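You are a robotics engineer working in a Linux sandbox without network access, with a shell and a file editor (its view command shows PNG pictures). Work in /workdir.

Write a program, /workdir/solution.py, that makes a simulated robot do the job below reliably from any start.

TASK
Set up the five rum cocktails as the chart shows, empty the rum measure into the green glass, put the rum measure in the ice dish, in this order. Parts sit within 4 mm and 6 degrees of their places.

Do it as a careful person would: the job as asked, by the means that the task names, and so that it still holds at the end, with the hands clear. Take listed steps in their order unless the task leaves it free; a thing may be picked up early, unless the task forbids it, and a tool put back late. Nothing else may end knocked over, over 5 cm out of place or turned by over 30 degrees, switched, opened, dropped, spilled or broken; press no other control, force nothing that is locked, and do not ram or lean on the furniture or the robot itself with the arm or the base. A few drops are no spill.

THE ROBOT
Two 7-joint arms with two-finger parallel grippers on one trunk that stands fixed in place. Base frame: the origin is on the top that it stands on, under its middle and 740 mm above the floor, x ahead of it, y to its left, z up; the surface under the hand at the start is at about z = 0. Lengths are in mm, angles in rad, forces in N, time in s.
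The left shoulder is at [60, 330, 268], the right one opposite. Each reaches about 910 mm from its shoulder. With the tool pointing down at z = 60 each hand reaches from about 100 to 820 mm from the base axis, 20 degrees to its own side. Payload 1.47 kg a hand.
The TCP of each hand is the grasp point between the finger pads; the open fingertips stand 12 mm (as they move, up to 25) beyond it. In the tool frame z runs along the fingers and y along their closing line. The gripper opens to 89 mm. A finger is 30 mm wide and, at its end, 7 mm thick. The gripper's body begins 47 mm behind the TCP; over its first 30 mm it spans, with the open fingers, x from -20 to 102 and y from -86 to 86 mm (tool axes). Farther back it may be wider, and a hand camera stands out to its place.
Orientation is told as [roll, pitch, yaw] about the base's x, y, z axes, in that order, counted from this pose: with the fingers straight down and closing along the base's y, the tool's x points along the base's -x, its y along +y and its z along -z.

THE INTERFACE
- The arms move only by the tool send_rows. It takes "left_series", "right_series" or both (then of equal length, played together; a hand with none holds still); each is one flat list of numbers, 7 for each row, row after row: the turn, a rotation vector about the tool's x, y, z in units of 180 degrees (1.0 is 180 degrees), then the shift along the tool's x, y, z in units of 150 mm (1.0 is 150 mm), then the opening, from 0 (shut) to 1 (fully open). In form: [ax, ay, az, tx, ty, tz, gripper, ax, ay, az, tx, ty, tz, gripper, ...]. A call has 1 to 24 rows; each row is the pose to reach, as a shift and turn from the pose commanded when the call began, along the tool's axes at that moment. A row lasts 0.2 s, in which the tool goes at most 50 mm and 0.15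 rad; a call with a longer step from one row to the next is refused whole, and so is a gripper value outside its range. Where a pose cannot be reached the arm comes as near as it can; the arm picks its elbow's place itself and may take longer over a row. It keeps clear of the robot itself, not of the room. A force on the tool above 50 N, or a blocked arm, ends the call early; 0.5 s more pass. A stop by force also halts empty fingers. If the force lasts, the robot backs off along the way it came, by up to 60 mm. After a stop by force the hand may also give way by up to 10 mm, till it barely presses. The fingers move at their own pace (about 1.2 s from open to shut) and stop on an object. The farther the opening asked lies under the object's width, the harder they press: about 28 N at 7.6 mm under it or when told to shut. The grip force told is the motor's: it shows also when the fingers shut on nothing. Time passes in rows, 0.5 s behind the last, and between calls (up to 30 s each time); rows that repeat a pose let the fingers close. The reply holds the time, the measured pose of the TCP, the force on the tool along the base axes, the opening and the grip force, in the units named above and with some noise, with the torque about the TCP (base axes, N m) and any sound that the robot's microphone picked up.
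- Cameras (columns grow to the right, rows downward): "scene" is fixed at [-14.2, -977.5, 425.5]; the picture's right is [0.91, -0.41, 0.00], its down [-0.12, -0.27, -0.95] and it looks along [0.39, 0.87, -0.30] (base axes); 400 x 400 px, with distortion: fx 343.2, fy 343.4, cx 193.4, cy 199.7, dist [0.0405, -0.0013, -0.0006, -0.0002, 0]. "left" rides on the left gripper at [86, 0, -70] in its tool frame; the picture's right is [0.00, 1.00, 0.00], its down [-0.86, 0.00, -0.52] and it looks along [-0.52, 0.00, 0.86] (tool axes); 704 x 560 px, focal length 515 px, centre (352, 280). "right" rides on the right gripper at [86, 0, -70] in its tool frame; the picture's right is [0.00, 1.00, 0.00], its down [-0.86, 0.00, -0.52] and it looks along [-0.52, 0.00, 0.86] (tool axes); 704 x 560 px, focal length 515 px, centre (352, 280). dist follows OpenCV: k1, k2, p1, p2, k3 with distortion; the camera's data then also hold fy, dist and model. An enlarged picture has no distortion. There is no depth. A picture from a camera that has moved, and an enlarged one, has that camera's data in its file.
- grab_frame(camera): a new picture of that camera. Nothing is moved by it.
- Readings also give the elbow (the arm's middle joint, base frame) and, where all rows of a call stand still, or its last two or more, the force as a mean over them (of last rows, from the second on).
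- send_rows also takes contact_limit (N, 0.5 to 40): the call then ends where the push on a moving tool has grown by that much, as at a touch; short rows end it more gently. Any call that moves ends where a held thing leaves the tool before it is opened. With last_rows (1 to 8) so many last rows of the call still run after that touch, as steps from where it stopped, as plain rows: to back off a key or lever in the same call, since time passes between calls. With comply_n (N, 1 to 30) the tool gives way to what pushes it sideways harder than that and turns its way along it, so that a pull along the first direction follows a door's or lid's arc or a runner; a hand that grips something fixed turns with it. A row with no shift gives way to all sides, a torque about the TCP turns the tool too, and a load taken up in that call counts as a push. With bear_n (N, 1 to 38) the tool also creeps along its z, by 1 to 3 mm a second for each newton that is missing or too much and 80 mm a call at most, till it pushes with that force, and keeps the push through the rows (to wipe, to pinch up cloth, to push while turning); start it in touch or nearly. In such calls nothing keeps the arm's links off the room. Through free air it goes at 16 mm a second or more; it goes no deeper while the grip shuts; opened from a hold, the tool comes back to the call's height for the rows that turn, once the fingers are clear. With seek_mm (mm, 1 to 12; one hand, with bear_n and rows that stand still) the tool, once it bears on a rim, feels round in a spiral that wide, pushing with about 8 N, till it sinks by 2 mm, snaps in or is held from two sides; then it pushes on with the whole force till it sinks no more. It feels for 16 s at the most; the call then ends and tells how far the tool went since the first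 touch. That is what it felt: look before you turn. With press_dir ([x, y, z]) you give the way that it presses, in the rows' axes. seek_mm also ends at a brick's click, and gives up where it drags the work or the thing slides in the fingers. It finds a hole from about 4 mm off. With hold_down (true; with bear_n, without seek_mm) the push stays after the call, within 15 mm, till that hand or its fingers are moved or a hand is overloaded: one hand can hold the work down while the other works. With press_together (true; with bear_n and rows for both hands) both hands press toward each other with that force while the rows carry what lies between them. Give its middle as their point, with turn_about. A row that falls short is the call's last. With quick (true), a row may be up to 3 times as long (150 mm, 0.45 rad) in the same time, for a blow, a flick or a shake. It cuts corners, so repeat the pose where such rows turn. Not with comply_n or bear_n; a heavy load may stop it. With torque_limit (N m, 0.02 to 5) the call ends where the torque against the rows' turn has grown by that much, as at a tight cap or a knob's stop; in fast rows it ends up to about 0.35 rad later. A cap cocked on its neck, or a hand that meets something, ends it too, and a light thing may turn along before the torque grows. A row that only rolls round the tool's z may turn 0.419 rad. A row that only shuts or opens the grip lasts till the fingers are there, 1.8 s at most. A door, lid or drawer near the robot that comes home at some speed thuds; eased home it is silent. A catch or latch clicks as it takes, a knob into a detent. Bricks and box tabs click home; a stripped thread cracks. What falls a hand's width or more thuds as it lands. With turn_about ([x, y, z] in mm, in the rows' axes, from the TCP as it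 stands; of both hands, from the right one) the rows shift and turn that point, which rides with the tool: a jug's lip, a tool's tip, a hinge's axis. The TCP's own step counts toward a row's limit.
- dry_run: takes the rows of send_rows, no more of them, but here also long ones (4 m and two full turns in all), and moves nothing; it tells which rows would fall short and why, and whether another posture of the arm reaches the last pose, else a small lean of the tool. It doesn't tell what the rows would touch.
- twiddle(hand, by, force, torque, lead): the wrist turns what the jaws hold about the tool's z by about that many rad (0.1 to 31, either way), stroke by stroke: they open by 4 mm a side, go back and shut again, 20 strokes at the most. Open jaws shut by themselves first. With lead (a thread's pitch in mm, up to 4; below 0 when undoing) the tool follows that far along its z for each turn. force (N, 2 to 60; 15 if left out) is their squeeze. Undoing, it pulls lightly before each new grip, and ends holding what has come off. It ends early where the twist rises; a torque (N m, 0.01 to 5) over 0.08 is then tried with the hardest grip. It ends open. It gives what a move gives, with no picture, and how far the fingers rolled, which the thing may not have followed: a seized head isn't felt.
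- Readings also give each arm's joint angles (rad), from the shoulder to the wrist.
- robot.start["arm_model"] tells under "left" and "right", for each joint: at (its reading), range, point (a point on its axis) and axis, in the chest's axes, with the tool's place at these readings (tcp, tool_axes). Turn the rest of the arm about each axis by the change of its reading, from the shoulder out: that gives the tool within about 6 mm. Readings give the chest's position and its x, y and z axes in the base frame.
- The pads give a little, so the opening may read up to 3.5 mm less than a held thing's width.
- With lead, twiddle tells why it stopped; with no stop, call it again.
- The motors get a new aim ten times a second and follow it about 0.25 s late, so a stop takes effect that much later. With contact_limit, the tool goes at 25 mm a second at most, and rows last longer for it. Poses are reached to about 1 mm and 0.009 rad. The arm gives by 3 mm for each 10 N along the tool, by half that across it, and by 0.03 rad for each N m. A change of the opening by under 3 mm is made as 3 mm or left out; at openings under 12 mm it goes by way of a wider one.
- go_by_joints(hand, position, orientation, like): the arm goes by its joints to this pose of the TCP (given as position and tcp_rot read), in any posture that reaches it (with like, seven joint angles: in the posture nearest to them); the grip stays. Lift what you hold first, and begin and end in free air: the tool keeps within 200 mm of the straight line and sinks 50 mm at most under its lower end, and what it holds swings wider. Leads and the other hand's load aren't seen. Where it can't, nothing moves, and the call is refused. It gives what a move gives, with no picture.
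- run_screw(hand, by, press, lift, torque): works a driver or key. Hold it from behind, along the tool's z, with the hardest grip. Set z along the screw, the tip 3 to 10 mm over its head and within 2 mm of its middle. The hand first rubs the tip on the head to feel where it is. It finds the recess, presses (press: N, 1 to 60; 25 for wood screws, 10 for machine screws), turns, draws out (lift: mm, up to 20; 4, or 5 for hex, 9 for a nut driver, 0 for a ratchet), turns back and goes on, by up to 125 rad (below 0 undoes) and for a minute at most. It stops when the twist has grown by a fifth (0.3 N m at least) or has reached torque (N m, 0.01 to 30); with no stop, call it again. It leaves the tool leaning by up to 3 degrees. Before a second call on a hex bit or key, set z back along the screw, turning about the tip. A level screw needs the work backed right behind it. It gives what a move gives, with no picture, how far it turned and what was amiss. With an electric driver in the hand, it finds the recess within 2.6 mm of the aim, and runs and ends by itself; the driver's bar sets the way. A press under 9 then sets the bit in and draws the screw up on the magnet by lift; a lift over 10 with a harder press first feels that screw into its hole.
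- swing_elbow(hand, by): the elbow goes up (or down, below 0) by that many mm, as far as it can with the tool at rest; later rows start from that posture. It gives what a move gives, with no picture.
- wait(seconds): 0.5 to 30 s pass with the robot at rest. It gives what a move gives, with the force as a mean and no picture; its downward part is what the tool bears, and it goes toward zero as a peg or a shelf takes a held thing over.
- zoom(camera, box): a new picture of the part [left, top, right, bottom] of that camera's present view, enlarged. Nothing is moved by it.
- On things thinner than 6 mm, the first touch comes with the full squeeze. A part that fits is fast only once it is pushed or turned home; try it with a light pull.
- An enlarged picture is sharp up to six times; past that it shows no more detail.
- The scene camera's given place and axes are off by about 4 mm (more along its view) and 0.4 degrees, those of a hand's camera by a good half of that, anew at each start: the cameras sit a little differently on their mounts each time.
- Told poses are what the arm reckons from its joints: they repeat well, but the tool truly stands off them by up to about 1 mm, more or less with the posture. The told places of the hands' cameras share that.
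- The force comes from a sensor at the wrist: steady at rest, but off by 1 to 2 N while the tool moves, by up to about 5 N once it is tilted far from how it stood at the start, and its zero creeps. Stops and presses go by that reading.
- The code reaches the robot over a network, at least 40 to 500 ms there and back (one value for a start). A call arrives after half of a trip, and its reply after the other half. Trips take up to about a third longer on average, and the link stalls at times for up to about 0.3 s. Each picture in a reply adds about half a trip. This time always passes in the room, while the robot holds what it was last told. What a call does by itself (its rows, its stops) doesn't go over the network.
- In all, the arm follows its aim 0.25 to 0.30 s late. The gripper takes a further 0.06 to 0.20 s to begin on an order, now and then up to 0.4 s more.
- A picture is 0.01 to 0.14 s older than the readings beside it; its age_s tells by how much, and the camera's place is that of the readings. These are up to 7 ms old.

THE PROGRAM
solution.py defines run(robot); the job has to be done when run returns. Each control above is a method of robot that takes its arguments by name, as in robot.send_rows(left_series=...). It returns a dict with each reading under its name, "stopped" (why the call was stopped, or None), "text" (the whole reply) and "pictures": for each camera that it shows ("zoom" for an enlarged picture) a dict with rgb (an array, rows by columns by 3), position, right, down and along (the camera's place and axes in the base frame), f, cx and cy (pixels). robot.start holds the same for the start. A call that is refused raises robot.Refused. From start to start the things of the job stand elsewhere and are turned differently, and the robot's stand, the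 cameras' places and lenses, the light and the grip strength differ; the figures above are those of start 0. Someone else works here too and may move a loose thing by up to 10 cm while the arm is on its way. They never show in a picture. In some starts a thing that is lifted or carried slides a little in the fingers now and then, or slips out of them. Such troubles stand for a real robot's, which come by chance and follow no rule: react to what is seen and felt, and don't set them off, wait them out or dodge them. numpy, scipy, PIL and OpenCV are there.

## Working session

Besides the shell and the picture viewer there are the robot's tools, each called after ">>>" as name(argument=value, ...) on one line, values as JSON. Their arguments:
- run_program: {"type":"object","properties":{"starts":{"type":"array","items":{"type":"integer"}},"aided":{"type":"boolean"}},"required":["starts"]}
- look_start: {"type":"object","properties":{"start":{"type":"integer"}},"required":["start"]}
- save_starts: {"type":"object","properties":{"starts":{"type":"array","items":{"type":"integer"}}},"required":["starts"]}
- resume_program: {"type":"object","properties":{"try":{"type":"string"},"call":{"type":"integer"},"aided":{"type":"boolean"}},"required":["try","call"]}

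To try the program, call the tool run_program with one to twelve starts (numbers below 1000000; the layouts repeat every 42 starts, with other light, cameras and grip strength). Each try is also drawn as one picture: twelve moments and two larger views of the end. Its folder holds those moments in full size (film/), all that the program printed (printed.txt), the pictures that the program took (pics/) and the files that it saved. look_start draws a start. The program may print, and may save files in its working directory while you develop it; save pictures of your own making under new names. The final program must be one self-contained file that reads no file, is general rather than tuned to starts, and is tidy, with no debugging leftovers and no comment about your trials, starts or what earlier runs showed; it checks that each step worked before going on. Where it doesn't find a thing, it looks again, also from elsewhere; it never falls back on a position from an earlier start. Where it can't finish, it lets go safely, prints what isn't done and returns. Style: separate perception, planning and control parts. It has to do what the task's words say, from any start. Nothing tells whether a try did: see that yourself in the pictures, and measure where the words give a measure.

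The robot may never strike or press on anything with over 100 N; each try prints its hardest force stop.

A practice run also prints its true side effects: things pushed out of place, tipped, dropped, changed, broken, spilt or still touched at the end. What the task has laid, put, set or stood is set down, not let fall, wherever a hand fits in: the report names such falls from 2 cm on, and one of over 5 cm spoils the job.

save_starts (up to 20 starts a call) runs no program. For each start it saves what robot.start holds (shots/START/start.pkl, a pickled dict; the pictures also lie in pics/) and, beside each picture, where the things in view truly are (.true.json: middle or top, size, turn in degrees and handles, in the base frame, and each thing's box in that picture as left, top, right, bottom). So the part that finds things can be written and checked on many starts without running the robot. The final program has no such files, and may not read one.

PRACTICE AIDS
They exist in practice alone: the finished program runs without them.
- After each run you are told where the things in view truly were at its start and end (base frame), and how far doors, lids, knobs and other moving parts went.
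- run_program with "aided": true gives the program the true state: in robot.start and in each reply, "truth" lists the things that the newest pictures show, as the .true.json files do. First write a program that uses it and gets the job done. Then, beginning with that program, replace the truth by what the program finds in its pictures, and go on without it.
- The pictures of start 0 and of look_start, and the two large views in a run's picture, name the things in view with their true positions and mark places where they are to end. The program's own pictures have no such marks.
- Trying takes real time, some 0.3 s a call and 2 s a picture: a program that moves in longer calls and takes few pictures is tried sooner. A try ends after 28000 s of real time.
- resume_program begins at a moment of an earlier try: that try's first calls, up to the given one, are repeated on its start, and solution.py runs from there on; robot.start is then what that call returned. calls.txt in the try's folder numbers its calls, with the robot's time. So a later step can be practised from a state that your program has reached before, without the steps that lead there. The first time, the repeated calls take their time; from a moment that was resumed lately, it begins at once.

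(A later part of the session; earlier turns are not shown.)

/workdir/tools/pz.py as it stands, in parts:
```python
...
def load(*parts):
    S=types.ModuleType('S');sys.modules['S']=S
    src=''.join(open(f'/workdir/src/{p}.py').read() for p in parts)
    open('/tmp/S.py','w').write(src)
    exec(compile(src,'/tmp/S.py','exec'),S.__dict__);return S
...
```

```bash
cd /workdir && cat src/3_planning.py
```

```text
# ======================================================================================
# Planning
# ======================================================================================

CARRY_HEIGHT = 190.0  # of the TCP; what hangs from the hand then clears every garnish
CHART_FOOT, CHART_LEAN, CHART_HEIGHT = 500.0, np.radians(20), 265.0
ANY_HEADING = tuple(np.radians(np.arange(0, 360, 15)))
POUR_PATH = (  # the tip in degrees, and how far the lip is inside and above the glass's rim
    (22, 11, 42), (32, 12, 30), (45, 13, 20),
    (60, 14, 16), (75, 15, 14), (90, 17, 14), (105, 20, 14),
)


class Arm:
    """The kinematics of one arm, for judging poses before the robot is asked about them."""

    def __init__(self, model, chest):
        self.rest = np.array(model["at"])
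        self.low, self.high = np.array(model["range"]).T
        self.low[[3, 5]] = 0.72, 0.3  # the elbow is not to stretch, nor the wrist to flip over
        self.points = np.array(model["point"]) + chest
        self.axes = np.array(model["axis"])
        self.tcp = np.array(model["tcp"]) + chest
        self.tool = np.array(model["tool_axes"]).T
        self.shoulder = self.points[0]
        self.swing_sense, self.roll_sense = np.sign(self.axes[[0, 6], 2])

    def azimuth(self, place):
        return np.arctan2(place[1] - self.shoulder[1], place[0] - self.shoulder[0])

    def twist(self, pose):
        """The heading against the arm's own direction: 0 in the middle of the wrist's range."""
        return wrap(pose.heading - self.azimuth(pose.place) - np.pi)

    def forward(self, joints):
        """Joint points, joint axes, TCP and tool axes for many postures at once."""
        turn, shift = np.tile(np.eye(3), (len(joints), 1, 1)), np.zeros((len(joints), 3))
        points, axes = [], []
        for point, axis, angles in zip(self.points, self.axes, (joints - self.rest).T):
            points.append(turn @ point + shift)
            axes.append(turn @ axis)
            turn = turn @ Rotation.from_rotvec(angles[:, None] * axis).as_matrix()
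            shift = points[-1] - turn @ point
        return np.stack(points, 1), np.stack(axes, 1), turn @ self.tcp + shift, turn @ self.tool

    def postures(self, poses):
        """Elbow-up postures for the poses, and how much room (rad) each leaves to the limits."""
        places, tools = np.array([p.place for p in poses]), np.array([p.axes for p in poses])
        joints = np.tile([0.0, -0.2, 0.0, 1.9, 0.0, 1.4, 0.0], (len(poses), 1))
        joints[:, 0] = [self.swing_sense * self.azimuth(place) for place in places]
        joints[:, 6] = [self.roll_sense * self.twist(pose) for pose in poses]
        for step in range(36):
            points, axes, tcp, tool = self.forward(joints)
            turn = Rotation.from_matrix(tools @ tool.transpose(0, 2, 1)).as_rotvec()
            error = np.hstack([(places - tcp) / 300, turn])[..., None]
            jacobian = np.concatenate([np.cross(axes, tcp[:, None] - points) / 300, axes], 2)
            inverse = jacobian @ np.linalg.inv(
                jacobian.transpose(0, 2, 1) @ jacobian + 1e-3 * np.eye(6))
            pull = (joints * [0, 0, -0.4, 0, -0.1, 0, 0])[..., None] * (step < 28)
            change = (inverse @ (error - jacobian.transpose(0, 2, 1) @ pull) + pull)[..., 0]
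            joints += change / np.maximum(1, np.abs(change).max(1, keepdims=True) / 0.3)
        slack = np.minimum(joints - self.low, self.high - joints).min(1)
        return joints, np.where(np.abs(error).max((1, 2)) < 0.01, slack, -1.0)

    def link_spheres(self, joints):
        """Spheres (x, y, z, radius) along the forearm and the wrist."""
        points = self.forward(joints)[0]
        elbow, wrist, flange = points[:, 3], points[:, 5], points[:, 6]
        middles = [wrist + (elbow - wrist) * share for share in (0, 0.2, 0.4, 0.7)]
        middles = np.stack(middles + [(wrist + flange) / 2], 1)
        return np.concatenate([middles, np.full(middles.shape[:2] + (1,), 55.0)], 2)


def hand_spheres(opening):
    """Spheres (x, y, z, radius) in the tool's axes that fill the hand at this opening."""
    tip, half = tip_reach(opening), opening / 2
    spheres = [(90, 0, -81, 19), (58, 0, -106, 9), (0, 0, -180, 42), (0, 0, -225, 48)]
    for side in (-1, 1):
        spheres += [(x, side * (half + 3.5), tip - 3.5, 3.5) for x in (-12, 0, 12)]
        spheres += [(x, side * (half + 6.5), tip - back, 6.5)
                    for x in (-9, 9) for back in (16, 27, 38)]
        spheres += [(0, side * (half + 12), tip - 48, 11), (0, side * (half + 26), tip - 60, 9),
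                    (0, side * (half * 0.8 + 43), tip - 76, 10)]
        spheres += [(0, side * 27, -70, 27), (0, side * 20, -102, 33), (0, side * 14, -132, 37)]
    return np.array(spheres, float)


def spheres_at(poses, spheres):
    middles = np.array([spheres[:, :3] @ pose.axes.T + pose.place for pose in poses])
    return np.concatenate([middles, np.broadcast_to(spheres[:, 3:], (*middles.shape[:2], 1))], 2)


def block_gap(blocks, spheres):
    """The least distance to upright blocks for each set of spheres (sets, spheres, 4).

    A block is x, y, yaw, half length, half width, corner radius and the height of its top.
    """
    x, y, yaw, half_x, half_y, corner, top = np.reshape(blocks, (-1, 7)).T
    dx, dy, z = spheres[..., :1] - x, spheres[..., 1:2] - y, spheres[..., 2:3]
    out_x = np.abs(dx * np.cos(yaw) + dy * np.sin(yaw)) - half_x
    out_y = np.abs(dy * np.cos(yaw) - dx * np.sin(yaw)) - half_y
    aside = np.hypot(np.maximum(out_x, 0), np.maximum(out_y, 0)) - corner
    gaps = np.where((aside > 0) & (z > top), np.hypot(aside, z - top), np.maximum(aside, z - top))
    return (gaps - spheres[..., 3:]).min((1, 2), initial=1000.0)


def trunk_gap(arm, spheres, own_radius):
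    """The gap to the middle post and the arms' columns, with the margins that the robot keeps."""
    x, y, _ = arm.shoulder
    return block_gap([(x, y, 0, 0, 0, own_radius, 330), (x, -y, 0, 0, 0, 97, 350),
                      (0, 0, 0, 0, 0, 60, 110), (-20, 0, 0, 0, 0, own_radius - 35, 800)], spheres)


class Room:
    """What must not be touched: the things on the counter, the counter and the charts."""

    def __init__(self, world, without=()):
        self.blocks = [(*thing.middle[:2], thing.yaw, *thing.outline) for thing in world.things
                       if thing not in without]
        # The charts lean back from behind everything that stands on the counter.
        self.chart_foot = max([CHART_FOOT] + [thing.foot[0] + 35 for thing in world.things])

    def gap(self, spheres):
        x, z, radius = spheres[..., 0], spheres[..., 2], spheres[..., 3]
        chart = (self.chart_foot - x) * np.cos(CHART_LEAN) + z * np.sin(CHART_LEAN)
        fixed = np.minimum(np.maximum(chart, z - CHART_HEIGHT), z + 10) - radius
        return np.minimum(block_gap(self.blocks, spheres), fixed.min(1))


@dataclass
class Way:
    """One way to do a stage of a step: the poses that it passes, and how good it is."""

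    poses: list
    merit: float = 0.0


def rank(arm, room, candidates, opening, load=None):
    """The candidates (lists of poses of one length) that are in reach and clear, best first."""
    poses = [pose for candidate in candidates for pose in candidate]
    if not poses:
        return []
    joints, slack = arm.postures(poses)
    hand, links = spheres_at(poses, hand_spheres(opening)), arm.link_spheres(joints)
    gap = np.minimum(room.gap(hand), room.gap(links) / 2)
    if load is not None:
        gap = np.minimum(gap, room.gap(spheres_at(poses, load)))
    trunk = np.minimum(trunk_gap(arm, hand, 85), trunk_gap(arm, links, 45))
    twist = np.abs([arm.twist(pose) for pose in poses])
    bend = np.abs(joints[:, [2, 4]]).sum(1)
    gap, slack, trunk = (np.reshape(v, (len(candidates), -1)).min(1) for v in (gap, slack, trunk))
    twist, bend = (np.reshape(v, (len(candidates), -1)).max(1) for v in (twist, bend))
    merit = (np.minimum(gap / 10, 1) + np.minimum(slack, 0.5) + np.minimum(trunk / 25, 1)
             - 0.05 * twist - 0.1 * bend)
    good = (gap >= 2) & (slack > -0.03) & (trunk > -15) & (twist < 3.0)
    return sorted((Way(candidates[k], merit[k]) for k in np.flatnonzero(good)),
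                  key=lambda way: -way.merit)


@dataclass(frozen=True)
class Hold:
    """How a kind of thing is held."""

    width: float  # of the thing between the fingers
    opening: float  # on the way to it
    squeezes: tuple  # the openings to ask for, the gentlest first
    height: float  # of the grip over the thing's foot
    by_tips: bool  # the height is that of the fingertips, else that of the TCP
    turns: tuple  # the headings that suit the thing, against its own yaw
    tilts: tuple  # the tilts that may be used, the best first
    lead: float = 0.0  # how far the grip moves to the fingers' lower corner for each rad of tilt

    def foot(self, tilt):
        """Where the thing's foot is in the tool's axes."""
        grip = [-self.lead * tilt, 0, tip_reach(self.width)]
        return np.multiply(grip, self.by_tips) - aimed(0, tilt).axes[2] * self.height


def hold_for(kind):
    leans = (0.0, 0.25, -0.25, 0.45, -0.45, 0.65, -0.65)
    if kind in FRUIT_SIZES:  # barely squeezed: fruit is soft
        height = FRUIT_SIZES[kind][1] - 14
        return Hold(FRUIT_THICKNESS, 18.0, (6.3, 6.15, 6.0), height, True, (0, np.pi), leans)
    if kind == "ice":  # by its top edge: the fingers do not fit into a glass with it
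        return Hold(ICE_SIDE, 46.0, (26.0,), ICE_SIDE - 7, True, ANY_HEADING[::6], leans, 12.0)
    if kind == "measure":  # leaning against the way that it will be tipped
        return Hold(42.0, 66.0, (36.0,), 40.0, False, ANY_HEADING, (0.95, 1.1, 0.8, -0.65, -0.8))
    return Hold(57.0, 76.0, (50.0,), 62.0, False, ANY_HEADING, (0.0, 0.3, 0.6, -0.3, 0.85))


def from_above(pose):
    """The poses on the way straight down to a pose."""
    return [pose.raised_to(max(CARRY_HEIGHT, pose.place[2] + 35)), pose.shifted(35 * UP), pose]


def ways_to(arm, room, hold, tilt, foot, yaw):
    """The ways down to where a thing held so has its foot here and is turned by yaw."""
    poses = [aimed(yaw + turn, tilt).bringing(hold.foot(tilt), foot) for turn in hold.turns]
    return rank(arm, room, [from_above(pose) for pose in poses], hold.opening)


def ways_to_look(arm, room, point, distance, tilt, headings):
    """The ways to hold the camera so that it has a point in the middle of its picture."""
    ahead = CAMERA_PLACE + distance * np.array([-np.sin(CAMERA_SLANT), 0, np.cos(CAMERA_SLANT)])
    poses = [aimed(heading, tilt).bringing(ahead, point) for heading in headings]
    return rank(arm, room, [[pose] for pose in poses if pose.place[2] > CARRY_HEIGHT], FULL_OPENING)


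def hovering(pose, opening, top):
    """The pose straight over another one at which all of the hand is just clear of a height."""
    spheres = spheres_at([pose], hand_spheres(opening))[0]
    return pose.shifted((top + 12 - (spheres[:, 2] - spheres[:, 3]).min()) * UP)


def ice_release(glass, tilt):
    """Where the foot of a held ice block is when the fingers are just over the glass's rim."""
    hold = hold_for("ice")
    corner = (FINGER_WIDTH / 2 - hold.lead * abs(tilt)) * np.sin(abs(tilt))
    return glass.foot + (GLASS_HEIGHT + 1.5 + corner - hold.height) * UP


def fruit_seat(glass, kind, yaw):
    """Where the foot of a piece of fruit is when its slit sits on the glass's rim."""
    return glass.foot + SLIT_RADIUS * bearing(yaw) + (GLASS_HEIGHT - FRUIT_SIZES[kind][2]) * UP


class Groping:
    """Where to aim next while a thing keeps landing on the edge of its seat. The seat lies at
    one of the offsets, likely a small one, and takes the thing from up to `play` away."""

    def __init__(self, offsets, play):
        self.offsets = offsets
        self.chances = np.exp(-0.5 * (np.linalg.norm(offsets, axis=1) / 1.4) ** 2)
        self.takes = np.exp(-(np.linalg.norm(offsets[:, None] - offsets, axis=2) / play) ** 4)

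    def aim(self):
        return self.offsets[np.argmax(self.takes @ self.chances)]

    def missed(self, landing):
        nearest = np.argmin(np.linalg.norm(self.offsets - landing, axis=1))
        self.chances *= 1 - 0.9 * self.takes[nearest]


def pouring(foot, level, onward, glass):
    """Poses that tip the held measure toward `onward` over a glass, its lip coming down as it tips.

    `foot` is the measure's, in the tool's axes; in the pose `level` it stands upright.
    """
    lip = foot + level.axes.T @ (MEASURE_RADIUS * onward + MEASURE_HEIGHT * UP)
    poses = []
    for tip, inside, above in POUR_PATH:
        turn = Rotation.from_rotvec(np.radians(tip) * np.cross(UP, onward)).as_matrix()
        spot = glass.foot + (inside - RIM_RADIUS) * onward + (GLASS_HEIGHT + above) * UP
        poses.append(Pose.of(spot, turn @ level.axes).bringing(lip, spot))
    return [poses[0].raised_to(max(CARRY_HEIGHT, poses[0].place[2]))] + poses


def ways_to_pour(arm, room, hold, tilt, glass):
    """The hand swings over from the tilt that it has. Tipping a little askew, it passes
    beside the upright, which helps near a column."""
    foot, level = hold.foot(tilt), aimed(0, tilt).axes
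    load = [(*(foot + level.T @ [*(radius - 5) * bearing(angle)[:2], z]), 5)
            for radius, z in ((MEASURE_FOOT_RADIUS, 4), (19, 28), (MEASURE_RADIUS, 52))
            for angle in ANY_HEADING[::3]]
    spheres = np.vstack([hand_spheres(hold.width), load])
    ways = []
    for skew in (0, 0.3, -0.3, 0.55, -0.55):
        candidates = []
        for heading in ANY_HEADING:
            onward = -np.sign(tilt) * bearing(heading + skew)
            poses = pouring(foot, aimed(heading, tilt), onward, glass)
            lift = max(8 - room.gap(spheres_at(poses, spheres)).min(), 0)
            if lift < 16:
                candidates.append([pose.shifted(lift * UP) for pose in poses])
        for way in rank(arm, room, candidates, hold.width, np.array(load)):
            ways.append(Way(way.poses, way.merit - 0.5 * abs(skew)))
    return sorted(ways, key=lambda way: -way.merit)


@dataclass
class Plan:
    """Which thing to take, with which arm and how, and the ways for each stage from the pick on."""

    arm: Arm
    thing: Thing
    hold: Hold
    tilt: float
    ways: list

    @property
    def merit(self):
        return min(stage[0].merit for stage in self.ways) - abs(abs(self.tilt) - self.hold.tilts[0])


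def plans_for(arms, world, things, stages):
    """The plans for taking one of the things that leave all the later stages in reach too.
    A stage maps an arm, a room, a hold and a tilt to ways."""
    hold, plans = hold_for(things[0].kind), []
    for tilt, thing, arm in product(hold.tilts, things, arms):
        room = Room(world, [thing])
        ways = [ways_to(arm, room, hold, tilt, thing.foot, thing.yaw)]
        for stage in stages:
            ways.append(ways[-1] and stage(arm, room, hold, tilt))
        if all(ways):
            plans.append(Plan(arm, thing, hold, tilt, ways))
    return plans


def free_spots(world, near):
    """Places on the counter that are clear of everything, the nearest first."""
    spots = box(np.arange(250, 460, 50), np.arange(-600, 610, 50), (0,))
    spots = [spot for spot in spots if all(thing.gap_to(spot) > 55 for thing in world.things)]
    return sorted(spots, key=lambda spot: level_distance(spot, near))


def sweep(arm, start, goal, start_twist=None, count=12):
    """Poses between two poses that keep the wrist in its range and the hand off its own column."""
    start_twist = arm.twist(start) if start_twist is None else start_twist
    keep_off = min(290.0, *(level_distance(end.place, arm.shoulder) for end in (start, goal)))
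    poses = []
    for share in np.arange(1, count + 1) / count:
        place = start.place + share * (goal.place - start.place)
        short = keep_off - level_distance(place, arm.shoulder)
        place = place + max(short, 0) * bearing(arm.azimuth(place))
        twist = start_twist + share * (arm.twist(goal) - start_twist)
        lean = (start.angles + share * (goal.angles - start.angles))[1:]
        poses.append(Pose(place, arm.azimuth(place) + np.pi + twist, *lean))
    return poses


def routes(arm, room, start, start_twist, goal, opening):
    """Yield the routes from one pose to another that are clear and in reach, each with what
    speaks against it: the direct one, then some that turn the hand in the open."""
    def margins(poses):
        hand = spheres_at(poses, hand_spheres(opening))
        gap = np.minimum(room.gap(hand), trunk_gap(arm, hand, 85) + 15)
        return gap.min(), arm.postures(poses)[1].min()

    def turning_at(place):
        facing = arm.azimuth(place) + np.pi
        first = replace(start, place=place, heading=facing + np.clip(start_twist, -3, 3))
        second = replace(first, heading=facing + arm.twist(goal))
        return (sweep(arm, start, first, start_twist, 6) + sweep(arm, first, second, count=8)
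                + sweep(arm, second, goal, count=6))

    end_gap, end_slack = margins([start, goal])
    enough = min(15.0, end_gap - 1)
    height = max(start.place[2], goal.place[2])
    for rise, share in [(0, None), *product((0, 130, 260), (0.5, 0.0, 1.0))]:
        if share is None:
            route, cost = sweep(arm, start, goal, start_twist), 0.0
        else:
            y = start.place[1] + share * (goal.place[1] - start.place[1])
            route, cost = turning_at(np.array([370.0, y, height + rise])), 0.2 + rise / 600
        gap, slack = margins(route)
        if gap >= min(enough, 0) and slack > min(end_slack, 0) - 0.1:
            yield route, cost + max(enough - gap, 0) / 10


def approaches(arm, room, start, start_twist, ways, opening):
    """Pairs of one of the best ways and a route to its first pose, the best first."""
    found = []
    for way in ways[:10]:
        options = routes(arm, room, start, start_twist, way.poses[0], opening)
        for route, cost in islice(options, 3):
            found.append((cost - way.merit, way, route))
    return [(way, route) for _, way, route in sorted(found, key=lambda entry: entry[0])]
```

```bash
cd /workdir && cat src/4_control.py src/9_dev.py
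```

```text
# ======================================================================================
# Control
# ======================================================================================

ROWS_PER_CALL = 24
TOUCHED = "as much as was asked"  # in the reply to a call that ended at its contact limit
PARKED_JOINTS = (0.43, -1.13, -0.92, 1.96, -0.88, 1.92, 0.87)  # elbow back and out of the way
GENTLY = dict(step=18.0, turn=0.09)


class Hand:
    """One arm with its gripper and camera. It tracks the pose that it last commanded."""

    def __init__(self, robot, side):
        self.robot, self.side = robot, side
        self.arm = Arm(robot.start["arm_model"][side], np.array(robot.start["chest position"]))
        self.outward = np.sign(self.arm.shoulder[1])
        self.opening = FULL_OPENING
        self.parked = False
        self.accept(robot.start)
        picture = robot.start["pictures"][side]
        self.told_camera = self.camera = Camera.as_told(picture, self.place, self.axes)
        self.finger_pictures = [picture["rgb"]]

    # ---- readings

    def accept(self, reading):
        """Take the measured pose for the commanded one."""
        self.reading = reading
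        self.aim_place, self.aim_axes = self.place, self.axes

    def read(self, name):
        return np.array(self.reading[f"{self.side}_{name}"], float)

    @property
    def place(self):
        return self.read("position")

    @property
    def axes(self):
        return Rotation.from_euler("xyz", self.read("tcp_rot")).as_matrix() @ TOOL_DOWN

    @property
    def pose(self):
        """The commanded pose."""
        return Pose.of(self.aim_place, self.aim_axes)

    @property
    def twist(self):
        """Arm.twist of the present pose, on the side of the range where the wrist really is."""
        roll = self.arm.roll_sense * self.read("joint angles")[6]
        return roll + wrap(self.arm.twist(self.pose) - roll)

    def in_tool(self, point):
        return self.axes.T @ (point - self.place)

    def in_base(self, tool_point):
        return self.place + self.axes @ tool_point

    def rest(self, seconds=0.5):
        self.reading = self.robot.wait(seconds=seconds)

    def look(self):
        """Take a picture. The first few that show the fingers wide open calibrate the camera."""
        rgb = self.robot.grab_frame(camera=self.side)["pictures"][self.side]["rgb"]
        if self.read("width") > FULL_OPENING - 0.5 and len(self.finger_pictures) < 6:
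            self.finger_pictures.append(rgb)
            self.camera = calibrated(self.told_camera, self.finger_pictures) or self.camera
        view = View(rgb, self.camera, self.place, self.axes)
        view.hide_fingers(float(self.read("width")))
        return view

    # ---- moves

    def series(self, poses):
        """The rows for the poses. Their turns run on smoothly past half a turn."""
        rows, last = [], np.zeros(3)
        for pose in poses:
            turn = Rotation.from_matrix(self.aim_axes.T @ pose.axes).as_rotvec() / np.pi
            other = turn - 2 * turn / max(np.linalg.norm(turn), 1e-9)
            last = min((turn, other), key=lambda vector: np.linalg.norm(vector - last))
            shift = self.aim_axes.T @ (pose.place - self.aim_place) / 150
            rows += [*last, *shift, self.opening / FULL_OPENING]
        return {f"{self.side}_series": [float(value) for value in rows]}

    def can_follow(self, route, then=()):
        """Ask the robot whether a route, thinned out to fit a call, and more poses are in reach."""
        stride = -(-len(route) // (ROWS_PER_CALL - len(then)))
        try:
            reply = self.robot.dry_run(**self.series([*route[::-stride][::-1], *then]))
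        except self.robot.Refused:
            return False
        return "fall short" not in reply["text"]

    def send(self, poses, **options):
        """Send one call. Returns whether it was ended by the touch that was asked for."""
        start, goal = self.aim_place, poses[-1]
        self.parked = False
        self.reading = self.robot.send_rows(**self.series(poses), **options)
        why = self.reading["stopped"]
        if not why and np.linalg.norm(self.place - goal.place) < 10:
            self.aim_place, self.aim_axes = goal.place, goal.axes
            return False
        if why and TOUCHED in why:
            line = (goal.place - start) / max(np.linalg.norm(goal.place - start), 1e-6)
            self.aim_place = start + line * (line @ (self.place - start))
            if not np.allclose(goal.axes, self.aim_axes, atol=0.01):
                self.aim_axes = self.axes
            return True
        self.accept(self.reading)
        raise Trouble(why or f"the {self.side} arm fell short")

    def follow(self, poses, step=40.0, turn=0.13, **options):
        """Pass through the poses, easing in and out, by at most `step` mm and `turn` rad a row."""
        path = np.array([[*pose.place, *pose.angles] for pose in [self.pose, *poses]])
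        path[:, 3] = np.unwrap(path[:, 3])
        legs = np.diff(path, axis=0)
        effort = np.max([np.linalg.norm(legs[:, :3], axis=1) / step,
                         np.abs(legs[:, 3:]) @ [1, 0.5, 0.5] / turn,
                         np.linalg.norm(legs[:, 3:], axis=1) / turn], 0)
        clock = np.concatenate([[0], np.cumsum(effort + 1e-9)])
        calls = int(clock[-1] // (ROWS_PER_CALL - 4)) + 1
        span = clock[-1] / calls
        pace = np.array([0.4, *np.ones(int(np.ceil(max(span - 0.8, 0)))), 0.4, 0])
        for call in range(calls):
            moments = span * (call + np.cumsum(pace) / pace.sum())
            rows = np.stack([np.interp(moments, clock, column) for column in path.T], 1)
            if self.send([Pose(row[:3], *row[3:]) for row in rows], **options):
                return True
        return False

    def shift(self, by, **options):
        return self.follow([self.pose.shifted(by)], **options)

    def rise(self, height=CARRY_HEIGHT, **options):
        if self.aim_place[2] < height - 1:
            self.follow([self.pose.raised_to(height)], **options)

    def lower(self, by, limit, step=4.0):
        """Go down until the push grows by `limit`. Returns whether something was touched."""
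        return self.shift(-by * UP, step=step, contact_limit=limit)

    def settle(self, tool_point, target, within):
        """Correct the arm's small following error until a point of the tool is at the target.

        The joints ignore very small steps, so each correction is made with a little hop.
        `within` holds the tolerances along the heading, across it and in height.
        """
        frame = np.array([bearing(self.pose.heading), bearing(self.pose.heading + np.pi / 2), UP])
        for attempt in range(8):
            error = target - self.in_base(tool_point)
            if np.all(np.abs(frame @ error) < np.multiply(within, 1 + 0.1 * attempt)):
                break
            goal = self.pose.shifted(error * (1.0 if np.linalg.norm(error) > 1.2 else 0.7))
            self.send([goal.shifted(3 * UP), goal, goal, goal])

    def set_opening(self, opening):
        self.opening = opening
        self.send([self.pose])

    def holds(self, width):
        return self.read("finger_force") > 1.0 and abs(self.read("width") - width) < 4.0

    # ---- getting about

    def find_route(self, ways, room):
        """The best of the ways that the robot agrees to, and the route to it."""
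        options = approaches(self.arm, room, self.pose, self.twist, ways, self.opening)
        for way, route in options[:16]:
            if self.can_follow(route, way.poses[1:] + [way.poses[-1].shifted(-6 * UP)]):
                return way, route
        return None, None

    def travel(self, ways, room, **speed):
        """Go to the first pose of one of the ways. Returns that way's poses, or None."""
        self.rise(**speed)
        way, route = self.find_route(ways, room)
        if way:
            self.follow(route, **speed)
        return way and way.poses

    def go_by_joints(self, pose, like):
        """Go to a pose with the tool straight down, in a posture like this one."""
        try:
            self.accept(self.robot.go_by_joints(
                hand=self.side, position=[float(value) for value in pose.place],
                orientation=[0.0, 0.0, float(wrap(pose.heading))], like=[float(v) for v in like]))
        except self.robot.Refused:
            return False
        return not self.reading["stopped"]

    def swing(self, pose, like, room):
        """Swing the empty hand by the joints; that is done high up and away from the charts."""
        self.rise()
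        x, y, z = self.aim_place
        if z > 300 and x < 420 and self.go_by_joints(pose, like):
            return True
        for place in np.array([(np.clip(x, 330, 400), y, 330), (370, self.outward * 200, 330),
                               (350, self.outward * 450, 360)]):
            heading = self.arm.azimuth(place) + np.pi + np.clip(self.twist, -2.6, 2.6)
            if self.travel([Way([Pose(place, heading)])], room) and self.go_by_joints(pose, like):
                return True
        return False

    def park(self, room):
        if not self.parked:
            spot = Pose(np.array([160.0, self.outward * 700, 340.0]), -self.outward * 1.8)
            self.parked = self.swing(spot, PARKED_JOINTS, room)
            print("park refused") if not self.parked else 0  #dev

    def get_ready(self, room):
        """Come over the counter, with the elbow up."""
        if self.parked or abs(self.read("joint angles")[2]) > 0.9:
            place = np.array([350.0, self.outward * 130, 320.0])
            pose = Pose(place, self.arm.azimuth(place) + np.pi)
            self.swing(pose, self.arm.postures([pose])[0][0], room)
            self.parked = False
        self.rise()


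class Grasp:
    """A thing in a hand, or about to be."""

    def __init__(self, hand, plan):
        self.hand, self.thing, self.hold, self.tilt = hand, plan.thing, plan.hold, plan.tilt
        self.foot = plan.hold.foot(plan.tilt)  # of the thing, in the tool's axes
        self.ways = list(plan.ways)  # for each stage that is to come

    @property
    def axes(self):
        """The thing's axes in the tool's."""
        return aimed(0, self.tilt).axes.T

    def pose_for(self, foot, yaw=None):
        """The pose near the present one in which the thing stands upright with its foot here."""
        heading = self.hand.pose.heading
        if yaw is not None:
            heading += wrap(yaw - heading, self.hold.turns[1])
        return aimed(heading, self.tilt).bringing(self.foot, foot)

    def height_over(self, point):
        return self.hand.in_base(self.foot)[2] - point[2]

    def look(self):
        """A view that leaves out the held thing."""
        view = self.hand.look()
        body = self.foot + body_of(self.thing) @ self.axes.T
        view.hide(self.hand.place + body @ self.hand.axes.T)
        return view

    def inspect(self):
        """Look at a held glass or measure, and take note if it has slid in the fingers."""
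        if self.thing.kind not in FLOORS:
            return None
        view = self.hand.look()
        fit = held_fit(view, self.thing.kind, self.foot, self.axes)
        foot = self.hand.in_tool(fit.origin) * [1, 0, 1]
        tilt = Pose.of(foot, fit.axes.T @ view.tool).tilt
        print("  held", self.axes.T @ (foot - self.foot), round(np.degrees(tilt - self.tilt), 1), f"s{fit.support:.2f}")  #dev
        slid = np.linalg.norm(foot - self.foot) > 3 or abs(tilt - self.tilt) > 0.04
        if slid and fit.support > 0.35:
            self.foot, self.tilt = foot, tilt
            print("  SLID")  #dev
        return view, fit

    def move_to(self, foot, yaw=None):
        """Bring the thing's foot to a spot in the air. If it touches something, it has slid."""
        if self.hand.follow([self.pose_for(foot, yaw)], contact_limit=5):
            print("  BUMP", self.hand.in_base(self.foot) - foot)  #dev
            self.hand.shift(10 * UP)
            self.inspect()

    def turn(self, by):
        """Turn the thing where it stands."""
        pose = self.hand.pose
        turned = replace(pose, heading=pose.heading + by)
        self.hand.follow([turned.bringing(self.foot, pose.place + pose.axes @ self.foot)], turn=0.03)

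    def close(self):
        """Go down round the thing and grip it. Returns whether it is in the fingers."""
        hand, thing, hold = self.hand, self.thing, self.hold
        if hand.lower(self.height_over(thing.foot), 4):
            return False
        hand.settle(self.foot, thing.foot, (1.0, 0.6, 0.7))
        for squeeze in hold.squeezes:
            hand.set_opening(squeeze)
            if hand.holds(hold.width):
                self.foot = hand.in_tool(thing.foot) * [1, 0, 1]
                return True
            hand.set_opening(hold.opening)
        return False

    def insert(self, seat, depth, groping, within, limit):
        """Lower the thing by `depth` till it rests in its seat, groping for that if need be."""
        hand = self.hand
        for _ in range(14):
            self.inspect()
            over = seat + groping.aim() + (depth + 3.5) * UP
            self.move_to(over)
            hand.settle(self.foot, over, within)
            above = hand.pose
            if hand.lower(6.5, 0.7 * limit, 0.55 * limit) and self.height_over(seat) > depth - 2:
                print("  missed", at_height(over - seat, 0), hand.in_base(self.foot) - seat)  #dev
                groping.missed(hand.in_base(self.foot) - seat)
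            elif hand.lower(self.height_over(seat) + 5, limit, limit):
                print("  insert", at_height(over - seat, 0), hand.in_base(self.foot) - seat, hand.read("contact_force"))  #dev
                if self.height_over(seat) < depth / 2:
                    return
            else: print("  no touch")  #dev
            hand.follow([above], step=5)
        raise Trouble(f"the {self.thing.name} does not go into its place")


# ---- development logging
import pickle as _pickle, time as _time, traceback as _tb, dataclasses as _dc, copy as _copy
_run = run
_RESUME = None
class _Log:
    def __init__(s, robot):
        s._r=robot; s.start=robot.start; s.Refused=robot.Refused; s.log=[]; s.n=0; s.t0=_time.time(); s.spent={}
    def __getattr__(s,name):
        def call(**kw):
            t=_time.time()
            try: r=getattr(s._r,name)(**kw)
            except s.Refused as x: print('REFUSED',name,str(x)[:150]); raise
            s.n+=1
            s.spent[name]=s.spent.get(name,0)+_time.time()-t
            e={k:v for k,v in r.items() if k not in('pictures','text')}
            e['call']=name; e['kw']=kw; e['n']=s.n
            e['stack']=[(f.name,f.lineno) for f in _tb.extract_stack() if 'solution' in f.filename][2:-1]
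            if name=='dry_run' or r.get('stopped'): e['text']=r['text']
            e['pics']={c:{k:v for k,v in p.items() if k!='rgb'} for c,p in r.get('pictures',{}).items()}
            s.log.append(e)
            if r.get('stopped') and 'as much as was asked' not in r['stopped']: print('STOP',r['stopped'])
            for k in r:
                if 'sound' in k or 'heard' in k or 'micro' in k: print('SOUND',k,r[k])
            if name=='dry_run' and 'short' in r['text']: print('DRY',r['text'][r['text'].find('('):][:70])
            return r
        return call
def _freeze(b):
    return dict(things=[_dc.asdict(t) for t in b.world.things],last={k:_dc.asdict(t) for k,t in b.world.last_seen.items()},poured=b.poured,
        hands=[dict(cam=_dc.asdict(h.camera),told=_dc.asdict(h.told_camera),**{k:getattr(h,k) for k in('opening','parked','aim_place','aim_axes')}) for h in b.hands])
def _thaw(b,res):
    b.world.things=[Thing(**t) for t in res['things']]; b.world.last_seen={k:Thing(**t) for k,t in res['last'].items()}; b.poured=res['poured']
    for h,d in zip(b.hands,res['hands']):
        h.camera=Camera(**d.pop('cam')); h.told_camera=Camera(**d.pop('told')); h.finger_pictures=[0]*9; h.__dict__.update(d)
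def run(robot):
    import builtins,sys
    np.set_printoptions(precision=2,suppress=True)
    L=_Log(robot); out=[]; pr=builtins.print; points=[]; res=_pickle.loads(_RESUME) if _RESUME else None; live=[not res]
    if res:
        L.start={**res['start'],**robot.start}; L.n=res['n']
        L.start['pictures']={k:dict(rgb=0,position=np.zeros(3),right=UP,down=UP,along=UP,f=1,cx=0,cy=0) for k in('left','right')}
    f=Bartender.attempt
    def g(self,step,*a):
        key=(step.__name__,a)
        if not live[0]:
            if key!=res['key']: return True
            live[0]=True; _thaw(self,res)
        points.append(_copy.deepcopy(dict(n=L.n,key=key,**_freeze(self))))
        print('==',key[0],*a[:1])
        return f(self,step,*a)
    Bartender.attempt=g
    builtins.print=lambda *a,**k: out.append(f'[{L.n}] '+' '.join(str(x) for x in a))
    try: _run(L)
    except Exception: out.append('EXC '+' < '.join(f'{f.name}:{f.lineno}' for f in _tb.extract_tb(sys.exc_info()[2])[:1:-1])[:300]+' '+repr(sys.exc_info()[1]))
    finally:
        builtins.print=pr
        out.append(f'real {_time.time()-L.t0:.0f}s '+str({k:round(v) for k,v in L.spent.items()}))
        open('log.txt','w').write('\n'.join(out)+'\n')
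        print('\n'.join(o[:200] for o in [o for o in out[:-2] if 'Trouble' in o or 'STOP' in o][:3]+out[-2:-1]))
        _pickle.dump({'start':{k:v for k,v in L.start.items() if k!='pictures'},'log':L.log,'points':points},open('log.pkl','wb'))
```

```bash
cd /workdir && cat src/5_job.py; cat tools/build.py; cat /tmp/ed.py
```

```text
# ======================================================================================
# The job
# ======================================================================================

SURVEYS = (  # the spots of the left half over which the camera is held, and its height there
    ([(330, 70), (280, 270), (340, 470), (290, 660)], 520),
    ([(240, 100), (400, 200), (220, 420), (400, 560), (260, 700)], 440),
)
TRIES = 6


class Bartender:
    def __init__(self, robot):
        self.hands = [Hand(robot, "left"), Hand(robot, "right")]
        self.world = World()
        self.grasp = None  # of what is being carried
        self.poured = False

    def make_ready(self, hand):
        """Get the other arm out of the way, and this one over the counter."""
        room = Room(self.world)
        for other in self.hands:
            if other is not hand:
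                other.park(room)
        hand.get_ready(room)

    # ---- looking

    def look_at(self, point, distance, tilt=CAMERA_SLANT, headings=ANY_HEADING):
        """A view of a point by the hand on its side, else by the other; none if neither can."""
        room = Room(self.world)
        for hand in sorted(self.hands, key=lambda hand: -hand.outward * point[1]):
            ways = ways_to_look(hand.arm, room, point, distance, tilt, headings)
            if ways:
                self.make_ready(hand)
                hand.opening = FULL_OPENING
                if hand.travel(ways, room):
                    return [hand.look()]
        return []

    def look_around(self, near):
        """Yield sets of views with the area that they cover: first about a place, if one is
        given, then of the whole counter."""
        if near is not None:
            spot = at_height(near, 0)
            views = self.look_at(spot, 430)
            yield views, (spot, 140.0)
            yield views + self.look_at(spot, 400, 0.2) + self.look_at(spot, 400, 0.9), (spot, 140.0)
        for spots, height in SURVEYS:
            views = []
            for side, (x, y) in product((1, -1), spots):
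                spot = np.array([x, side * y, 0.0])
                views += self.look_at(spot, height, headings=[side * np.pi / 2])
            yield views, COUNTER

    def find(self, *names):
        """Make sure that it is known where the things of these names are."""
        world = self.world
        missing = world.lacks(names)
        if not missing:
            return
        was = world.last_seen.get(missing[0]) or world.get(HOLDERS.get(missing[0]))
        for views, area in self.look_around(was and was.foot):
            if views:
                complete(world, views, area)
            print("found", "; ".join(f"{t.name} {t.foot[0]:.0f} {t.foot[1]:.0f} {np.degrees(t.yaw):.0f}" for t in world.things if not t.served))  #dev
            if not world.lacks(names):
                return
        raise Trouble(f"there is no sign of the {' or the '.join(world.lacks(names))}")

    def correct(self, view, thing):
        """Correct a thing's place by a close view. Returns whether the view shows it there."""
        if thing.kind == "board":
            for served in self.world.load_of(thing):
                view.hide(served.placed(body_of(served)))
        found = in_sight(view, thing) and locate(view, thing)
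        if found:
            self.world.move(thing, found)
        return bool(found)

    def confirm(self, view, thing):
        """Like `correct`, but a thing that should show and does not has gone missing."""
        seen = self.correct(view, thing)
        if not seen and in_sight(view, thing) and not dazzled(view, thing):
            self.world.forget(thing)
            raise Trouble(f"the {thing.name} is not where it was")
        print("  out of sight", thing.name) if not seen else 0  #dev
        return seen

    def check(self, hand, thing):
        """Make sure that a thing stands where it was let go, looking from elsewhere if need be."""
        if not self.correct(hand.look(), thing):
            middle = at_height(thing.foot, thing.outline[3])
            views = (view for tilt in (0.3, 0.0, 0.6) for view in self.look_at(middle, 260, tilt))
            if not any(self.correct(view, thing) for view in views):
                self.world.forget(thing)
                raise Trouble(f"the {thing.name} is not where it was let go")

    # ---- taking, carrying and setting down

    def arrange(self, things, stages):
        """The best plan that the robot agrees to, with its hand made ready."""
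        hands = {hand.arm: hand for hand in self.hands}
        plans = plans_for(hands, self.world, things, stages)
        for plan in sorted(plans, key=lambda plan: 0.1 * hands[plan.arm].parked - plan.merit)[:10]:
            hand, room = hands[plan.arm], Room(self.world, [plan.thing])
            self.make_ready(hand)
            if all(hand.find_route(ways, room)[0] for ways in plan.ways[::-1]):
                print("plan", hand.side, plan.tilt, round(plan.merit, 2))  #dev
                return Grasp(hand, plan)
        raise Trouble(f"neither hand can do it with the {things[0].name} where it is")

    def go_on(self, grasp, **speed):
        """Go to where the next stage begins, and return its poses."""
        poses = grasp.hand.travel(grasp.ways.pop(0), Room(self.world, [grasp.thing]), **speed)
        if not poses:
            raise Trouble(f"the {grasp.hand.side} hand finds no way")
        return poses

    def grip(self, things, stages=()):
        """Grip one of the things in a way that suits the stages that are to follow."""
        grasp = self.arrange(things, stages)
        hand, thing, opening = grasp.hand, grasp.thing, grasp.hold.opening
        hand.set_opening(opening)
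        self.go_on(grasp)
        for decisive in (self.world.holder(thing) or thing, thing):
            view = hand.look()
            self.confirm(view, decisive)
            if decisive is not thing:
                self.correct(view, thing)
            grip = grasp.pose_for(thing.foot, thing.yaw)
            hand.follow([hovering(grip, opening, thing.outline[3])])
        if not grasp.close():
            self.world.forget(thing)
            raise Trouble(f"the fingers do not get hold of the {thing.name}")
        self.grasp = grasp
        return grasp

    def take(self, things, stages, **speed):
        grasp = self.grip(things, stages)
        grasp.hand.shift(18 * UP, step=6)
        grasp.hand.rise(**speed)
        return grasp

    def bring(self, grasp, target, spot):
        """Carry the held thing to a spot over a target, looking at the target on the way down.
        `spot` is a function, as the target's place gets corrected."""
        self.go_on(grasp)
        grasp.inspect()
        seen = self.confirm(grasp.look(), target)
        grasp.move_to(spot())
        (self.correct if seen else self.confirm)(grasp.look(), target)

    def let_go(self, grasp, foot, opening, lift):
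        """Open the fingers and draw them up and off the thing, which is now at `foot`."""
        grasp.hand.set_opening(opening)
        grasp.thing.foot, self.grasp = foot, None
        grasp.hand.shift(lift * UP, step=12)

    def put_back(self, grasp):
        """Set the held thing down where it was taken, else on a free spot, else where it is."""
        hand, thing, support = grasp.hand, grasp.thing, 0.0
        room = Room(self.world, [thing])
        hand.rise(**GENTLY)
        grasp.inspect()
        for foot in [thing.foot, *free_spots(self.world, hand.place)[:5]]:
            ways = ways_to(hand.arm, room, grasp.hold, grasp.tilt, foot, thing.yaw)
            if hand.travel(ways, room, **GENTLY):
                grasp.move_to(foot + 30 * UP, thing.yaw)
                hand.settle(grasp.foot, foot + 25 * UP, (0.5, 0.5, 2))
                support = foot[2]
                break
        hand.lower(hand.in_base(grasp.foot)[2] + 20, 2, 3)
        self.let_go(grasp, at_height(hand.in_base(grasp.foot), support), grasp.hold.opening, 50)

    def recover(self):
        """After a mishap, get the hands empty and up."""
        grasp = self.grasp
        if grasp and grasp.hand.holds(grasp.hold.width):
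            self.put_back(grasp)
        elif grasp:
            grasp.thing.foot, self.grasp = at_height(grasp.hand.in_base(grasp.foot), 0), None
            self.world.forget(grasp.thing)
            grasp.hand.rest(1.5)
            grasp.hand.look()  #dev
        for hand in self.hands:
            hand.rise()

    # ---- the steps

    def place_glass(self, colour):
        """Returns the glass, standing in its well."""
        world = self.world
        self.find(*STANDING)
        glass = world.get(f"{colour} glass")
        if not glass.served and level_distance(glass.foot, world.well(colour)) > 3.5:
            grasp = self.take([glass], [lambda *how: ways_to(*how, world.well(colour), 0)])
            self.bring(grasp, world.get("board"), lambda: world.well(colour) + 20 * UP)
            groping = Groping(box(*[np.linspace(-5, 5, 21)] * 2, (0,)), 1.2)
            grasp.insert(world.well(colour), BOARD_TOP - WELL_FLOOR, groping, (0.4, 0.4, 1.5), 3.0)
            self.let_go(grasp, world.well(colour), 70, 55)
            self.check(grasp.hand, glass)
            if level_distance(glass.foot, world.well(colour)) > 3.5:
                raise Trouble(f"the {glass.name} is not in its well")
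        glass.served = True
        return glass

    def lower_ice_into(self, glass, yaw):
        """Let a block go as deep in the glass as the fingers reach. Returns the block."""
        self.find("ice")
        grasp = self.take(self.world.loose("ice"), [lambda arm, room, hold, tilt: ways_to(
            arm, Room(self.world, [glass]), hold, tilt, ice_release(glass, tilt), yaw)])
        hand, block = grasp.hand, grasp.thing
        self.bring(grasp, glass, lambda: glass.foot + (GLASS_HEIGHT + 10) * UP)
        hand.settle(grasp.foot, glass.foot + (GLASS_HEIGHT + 7) * UP, (0.8, 0.8, 1.0))
        release = ice_release(glass, grasp.tilt)
        if hand.lower(grasp.height_over(release), 2, 3):
            print("  touched", hand.in_base(grasp.foot) - release)  #dev
            hand.shift(1.0 * UP)
        if grasp.height_over(release) > 9 or not hand.holds(ICE_SIDE):
            raise Trouble("the ice does not go into the glass")
        self.let_go(grasp, glass.foot + GLASS_FLOOR * UP, 35, 45)
        block.yaw, block.served = yaw, True
        self.check(hand, block)
        return block

    def add_ice(self, colour, turn):
        """If the block has turned as it fell, its glass is turned to make up for that."""
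        glass = self.place_glass(colour)
        yaw = self.world.get("board").yaw + turn
        block = self.world.served_with(glass, "ice") or self.lower_ice_into(glass, yaw)
        for _ in range(2):
            error = wrap(yaw - block.yaw, np.pi / 2)
            if abs(error) > np.radians(3.5):
                print("  TURN", np.degrees(error))  #dev
                grasp = self.grip([glass])
                grasp.turn(error)
                block.yaw = yaw
                self.let_go(grasp, glass.foot, 70, 75)
                self.check(grasp.hand, block)

    def garnish(self, colour, kind):
        world, glass = self.world, self.place_glass(colour)
        self.find(kind)
        yaw, slit = world.get("board").yaw + FRUIT_BEARING, FRUIT_SIZES[kind][2]
        grasp = self.take(world.loose(kind), [lambda arm, room, hold, tilt: ways_to(
            arm, Room(world, [glass]), hold, tilt, fruit_seat(glass, kind, yaw), yaw)])
        self.bring(grasp, glass, lambda: fruit_seat(glass, kind, yaw) + (slit + 9) * UP)
        seat, fruit = fruit_seat(glass, kind, yaw), grasp.thing
        groping = Groping(np.outer(np.linspace(-5, 5, 101), bearing(yaw)), 0.65)
        grasp.insert(seat, slit, groping, (0.3, 0.8, 1.0), 1.5)
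        self.let_go(grasp, seat, grasp.hold.opening, 28)
        fruit.yaw, fruit.served = yaw, True
        self.check(grasp.hand, fruit)

    def pour(self, grasp, glass):
        hand, poses, was = grasp.hand, self.go_on(grasp, **GENTLY), glass.foot
        self.confirm(grasp.look(), glass)
        poses = [pose.shifted(glass.foot - was) for pose in poses[1:]]
        if not hand.can_follow(poses):
            raise Trouble(f"the {hand.side} hand cannot tip the measure there")
        hand.follow(poses[:1], **GENTLY)
        has_rum(v := hand.look(), held_fit(v, "measure", grasp.foot, grasp.axes))  #dev
        for seconds in (3, 6):
            hand.follow(poses[1:], step=6, turn=0.04)
            hand.rest(seconds)
            hand.follow(poses[-2::-1], step=15, turn=0.1)
            if not has_rum(*grasp.inspect()):
                return
        raise Trouble("there is still rum in the measure")

    def add_rum(self):
        """Empty the measure into the green glass and set it in the middle of the dish."""
        world, glass = self.world, self.place_glass("green")
        dish, measure = world.get("dish"), world.get("measure")

        def floor():
            return dish.point(0, 0, DISH_FLOOR)

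        if not self.poured or level_distance(measure.foot, floor()) > 3:
            stages = [] if self.poured else [lambda *how: ways_to_pour(*how, glass)]
            stages.append(lambda *how: ways_to(*how, floor(), 0))
            grasp = self.take([measure], stages, **GENTLY)
            if not self.poured:
                self.pour(grasp, glass)
                self.poured = True
            self.bring(grasp, dish, lambda: floor() + 26 * UP)
            grasp.insert(floor(), 16, Groping(np.zeros((1, 3)), 1.0), (0.8, 0.8, 2), 2.5)
            self.let_go(grasp, floor(), grasp.hold.opening, 50)
            self.check(grasp.hand, measure)
            if level_distance(measure.foot, floor()) > 3:
                raise Trouble("the measure is not in the middle of the dish")

    def stand_clear(self):
        for hand in self.hands:
            hand.park(Room(self.world))

    def attempt(self, step, *arguments):
        """Do a step, beginning it anew after a mishap. Returns whether it got done."""
        for _ in range(TRIES):
            try:
                self.recover()
                step(*arguments)
                return True
            except Trouble as trouble:
                print(f"Trouble: {trouble}.")
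        return False

    def serve(self):
        steps = [(f"put the {colour} glass on the board", self.place_glass, colour)
                 for colour in COLOURS]
        steps += [(f"put ice into the {colour} glass", self.add_ice, colour, turn)
                  for colour, _, turn in CHART if turn is not None]
        steps += [(f"put the {kind} on the {colour} glass", self.garnish, colour, kind)
                  for colour, kind, _ in CHART]
        steps += [("pour the rum and put the measure into the dish", self.add_rum)]
        while steps and self.attempt(*steps[0][1:]):
            steps.pop(0)
        self.attempt(self.stand_clear)
        print("Not done: " + "; ".join(step[0] for step in steps) if steps else "All done.")


def run(robot):
    Bartender(robot).serve()
"""build.py stub|dev|final [out] [RUNDIR CALL]  (resume at the step that began after CALL)"""
import sys,pickle
mode=sys.argv[1]
parts={'dev':['1_facts','2a_core','2b_find','3_planning','4_control','5_job','9_dev'],
       'final':['1_facts','2a_core','2b_find','3_planning','4_control','5_job']}[mode]
out=sys.argv[2] if len(sys.argv)>2 and sys.argv[2]!='-' else '/workdir/solution.py'
s=''.join(open(f'/workdir/src/{p}.py').read() for p in parts)
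if mode=='final': s=''.join(l for l in s.splitlines(True) if '#dev' not in l)
if len(sys.argv)>3:
    d=pickle.load(open(sys.argv[3]+'/log.pkl','rb'))
    p=[p for p in d['points'] if p['n']==int(sys.argv[4])][0]
    p['start']={k:d['start'][k] for k in('arm_model','chest position')}
    s=s.replace('_RESUME = None','_RESUME = '+repr(pickle.dumps(p)))
open(out,'w').write(s)
def sub(path,old,new,count=1):
    p='/workdir/src/'+path+'.py';s=open(p).read()
    assert s.count(old)>=1,(path,old[:60])
    assert count!=1 or s.count(old)==1,(path,'several',old[:60])
    open(p,'w').write(s.replace(old,new))
def between(path,a,b,new):
    p='/workdir/src/'+path+'.py';s=open(p).read()
    i=s.index(a);j=s.index(b,i) if b else len(s)
    open(p,'w').write(s[:i]+new+s[j:])
```

```bash
cd /workdir && cat /tmp/e2.py /tmp/d1.py /tmp/d3.py; cat tools/exp.py; python3 -c "
import pickle,numpy as np
np.set_printoptions(precision=0,suppress=True)
d=pickle.load(open('/tmp/drops.pkl','rb'))
print(len(d), d[0].keys() if isinstance(d[0],dict) else type(d[0]))
"
```

```text
def _run(L):
    b=Bartender(L); w=b.world
    rng=np.random.default_rng(int(abs(L.start['left_position'][0])*10))
    b.attempt(b.find,*STANDING)
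    def drop(name,goal):
        g=b.take(w.loose(name),[lambda arm,room,hold,tilt: ways_to(arm,Room(w,w.things),hold,tilt,goal,0)])
        h=g.hand
        way,route=h.find_route(g.ways[0],Room(w,[g.thing]))
        k=int(rng.integers(2,9))
        h.follow(route[:k]); h.opening=min(g.hold.width+12,88); h.follow(route[k:k+2])
        spot=at_height(h.in_base(g.foot),0)
        w.things.remove(g.thing); b.grasp=None; h.rest(2)
        print('DROP',name,spot)
        b.look_at(spot,430); b.look_at(spot,400,0.2); b.look_at(spot,400,0.9)
    names=['ice','lime','pineapple','ice','orange']+[f'{c} glass' for c in rng.permutation(COLOURS)[:4]]+['measure']
    for n in names:
        try:
            b.recover(); print('==',n)
            drop(n,w.well(COLOURS[rng.integers(5)])+(0 if 'glass' in n or n=='measure' else 60)*UP)
        except Exception as x: print('T',repr(x)[:100])
import sys,time;sys.path.insert(0,'/workdir/tools')
from pz import *
import re
S=load('1_facts','2a_core','2b_find');S.print=lambda *a:0
out=[]
for run in sorted(glob.glob('/workdir/runs/030*')):
    d=pickle.load(open(run+'/log.pkl','rb'));F=frames(run);L=d['log']
    for l in open(run+'/log.txt'):
        m=re.match(r'\[(\d+)\] DROP (.*) \[(.*)\]',l)
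        if not m: continue
        n=int(m[1]);name=m[2];spot=np.array(m[3].split(),float)
        G=[f for f in F if f['n']>n and f['where'][-2]=='look_at'][:3]
        key={'ice':'ice block','measure':'rum measure'}.get(name,name)
        before=[x for e in L[:n-4] for x in e.get('truth') or [] if x['name'].startswith(key) and 'centre' in x]
        bs={tuple(x['centre']) for x in before}
        c=[x for x in G[0]['truth'] if x['name'].startswith(key) and 'centre' in x and tuple(x['centre']) not in bs]
        t=min(c,key=lambda x:np.hypot(*(x['centre']-spot)[:2])) if c else None
        out.append(dict(run=run,n=n,name=name,spot=spot,frames=[f['n'] for f in G],t=t))
        print(run[-2:],n,name,t and (round(np.hypot(*(t['centre']-spot)[:2])),t['centre'],t['yaw'],t['tilt']))
pickle.dump(out,open('/tmp/drops.pkl','wb'))
import sys,time;sys.path.insert(0,'/workdir/tools')
from pz import *
from multiprocessing import Pool
S=load('1_facts','2a_core','2b_find');S.print=lambda *a:0
D=pickle.load(open('/tmp/drops.pkl','rb'))
def world_at(run,n):
    L=pickle.load(open(run+'/log.pkl','rb'))['log'];w=S.World();T={}
    for e in L[:n]:
        for x in e.get('truth') or []:
            if x['name'] in('tasting board','ice dish','garnish rack','rum measure') or x['name'].endswith('glass'): T[x['name']]=x
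    for n,x in T.items():
        k={'tasting board':'board','ice dish':'dish','garnish rack':'rack','rum measure':'measure'}.get(n,'glass')
        if x['tilt']<5 and x['centre'][2]<60: w.things.append(S.Thing(k,np.array([*x['centre'][:2],0.]),np.radians(x['yaw']),n.split()[0] if k=='glass' else None))
    return w
def job(d):
    F=open_run(S,d['run']);V=[F[n]['view']() for n in d['frames']];w=world_at(d['run'],d['frames'][0])
    g='glass' in d['name'];was=S.Thing('glass' if g else 'measure',d['spot'],0,d['name'].split()[0] if g else None)
    t0=time.time();R=S.find_lying(w,V[:int(sys.argv[1])],(d['spot'],230),was)
    return f"{d['run'][-2:]}-{d['n']} {d['name'][:6]} {time.time()-t0:.0f}s "+' | '.join(f"e{np.hypot(*(r[0].middle-d['t']['centre'])[:2]):.0f} m{r[1]:.2f} s{r[2]:.2f} c{r[3]:.2f}" for r in R[:4])
if __name__=='__main__':
  with Pool(2) as P: print(*P.map(job,[d for d in D if d['t'] and d['t']['tilt']>80 and ('glass' in d['name'] or d['name']=='measure')]),sep='\n')
"""exp.py RUNDIR STEPCALL FILE: solution = dev parts + FILE's explore(b, L), world thawed from a checkpoint"""
import sys,pickle
s=''.join(open(f'/workdir/src/{p}.py').read() for p in ['1_facts','2a_core','2b_find','3_planning','4_control','5_job','9_dev'])
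d=pickle.load(open(sys.argv[1]+'/log.pkl','rb'))
p=[p for p in d['points'] if p['n']==int(sys.argv[2])][0]
p['start']={k:d['start'][k] for k in('arm_model','chest position')}
s=s.replace('_RESUME = None','_RESUME = '+repr(pickle.dumps(p)))
s+=open(sys.argv[3]).read()+'''
def _run(L):
    b=Bartender(L); res=_pickle.loads(_RESUME); _thaw(b,res)
    explore(b,L)
'''
open('/workdir/solution.py','w').write(s)
55 dict_keys(['run', 'n', 'name', 'spot', 'frames', 't'])
```

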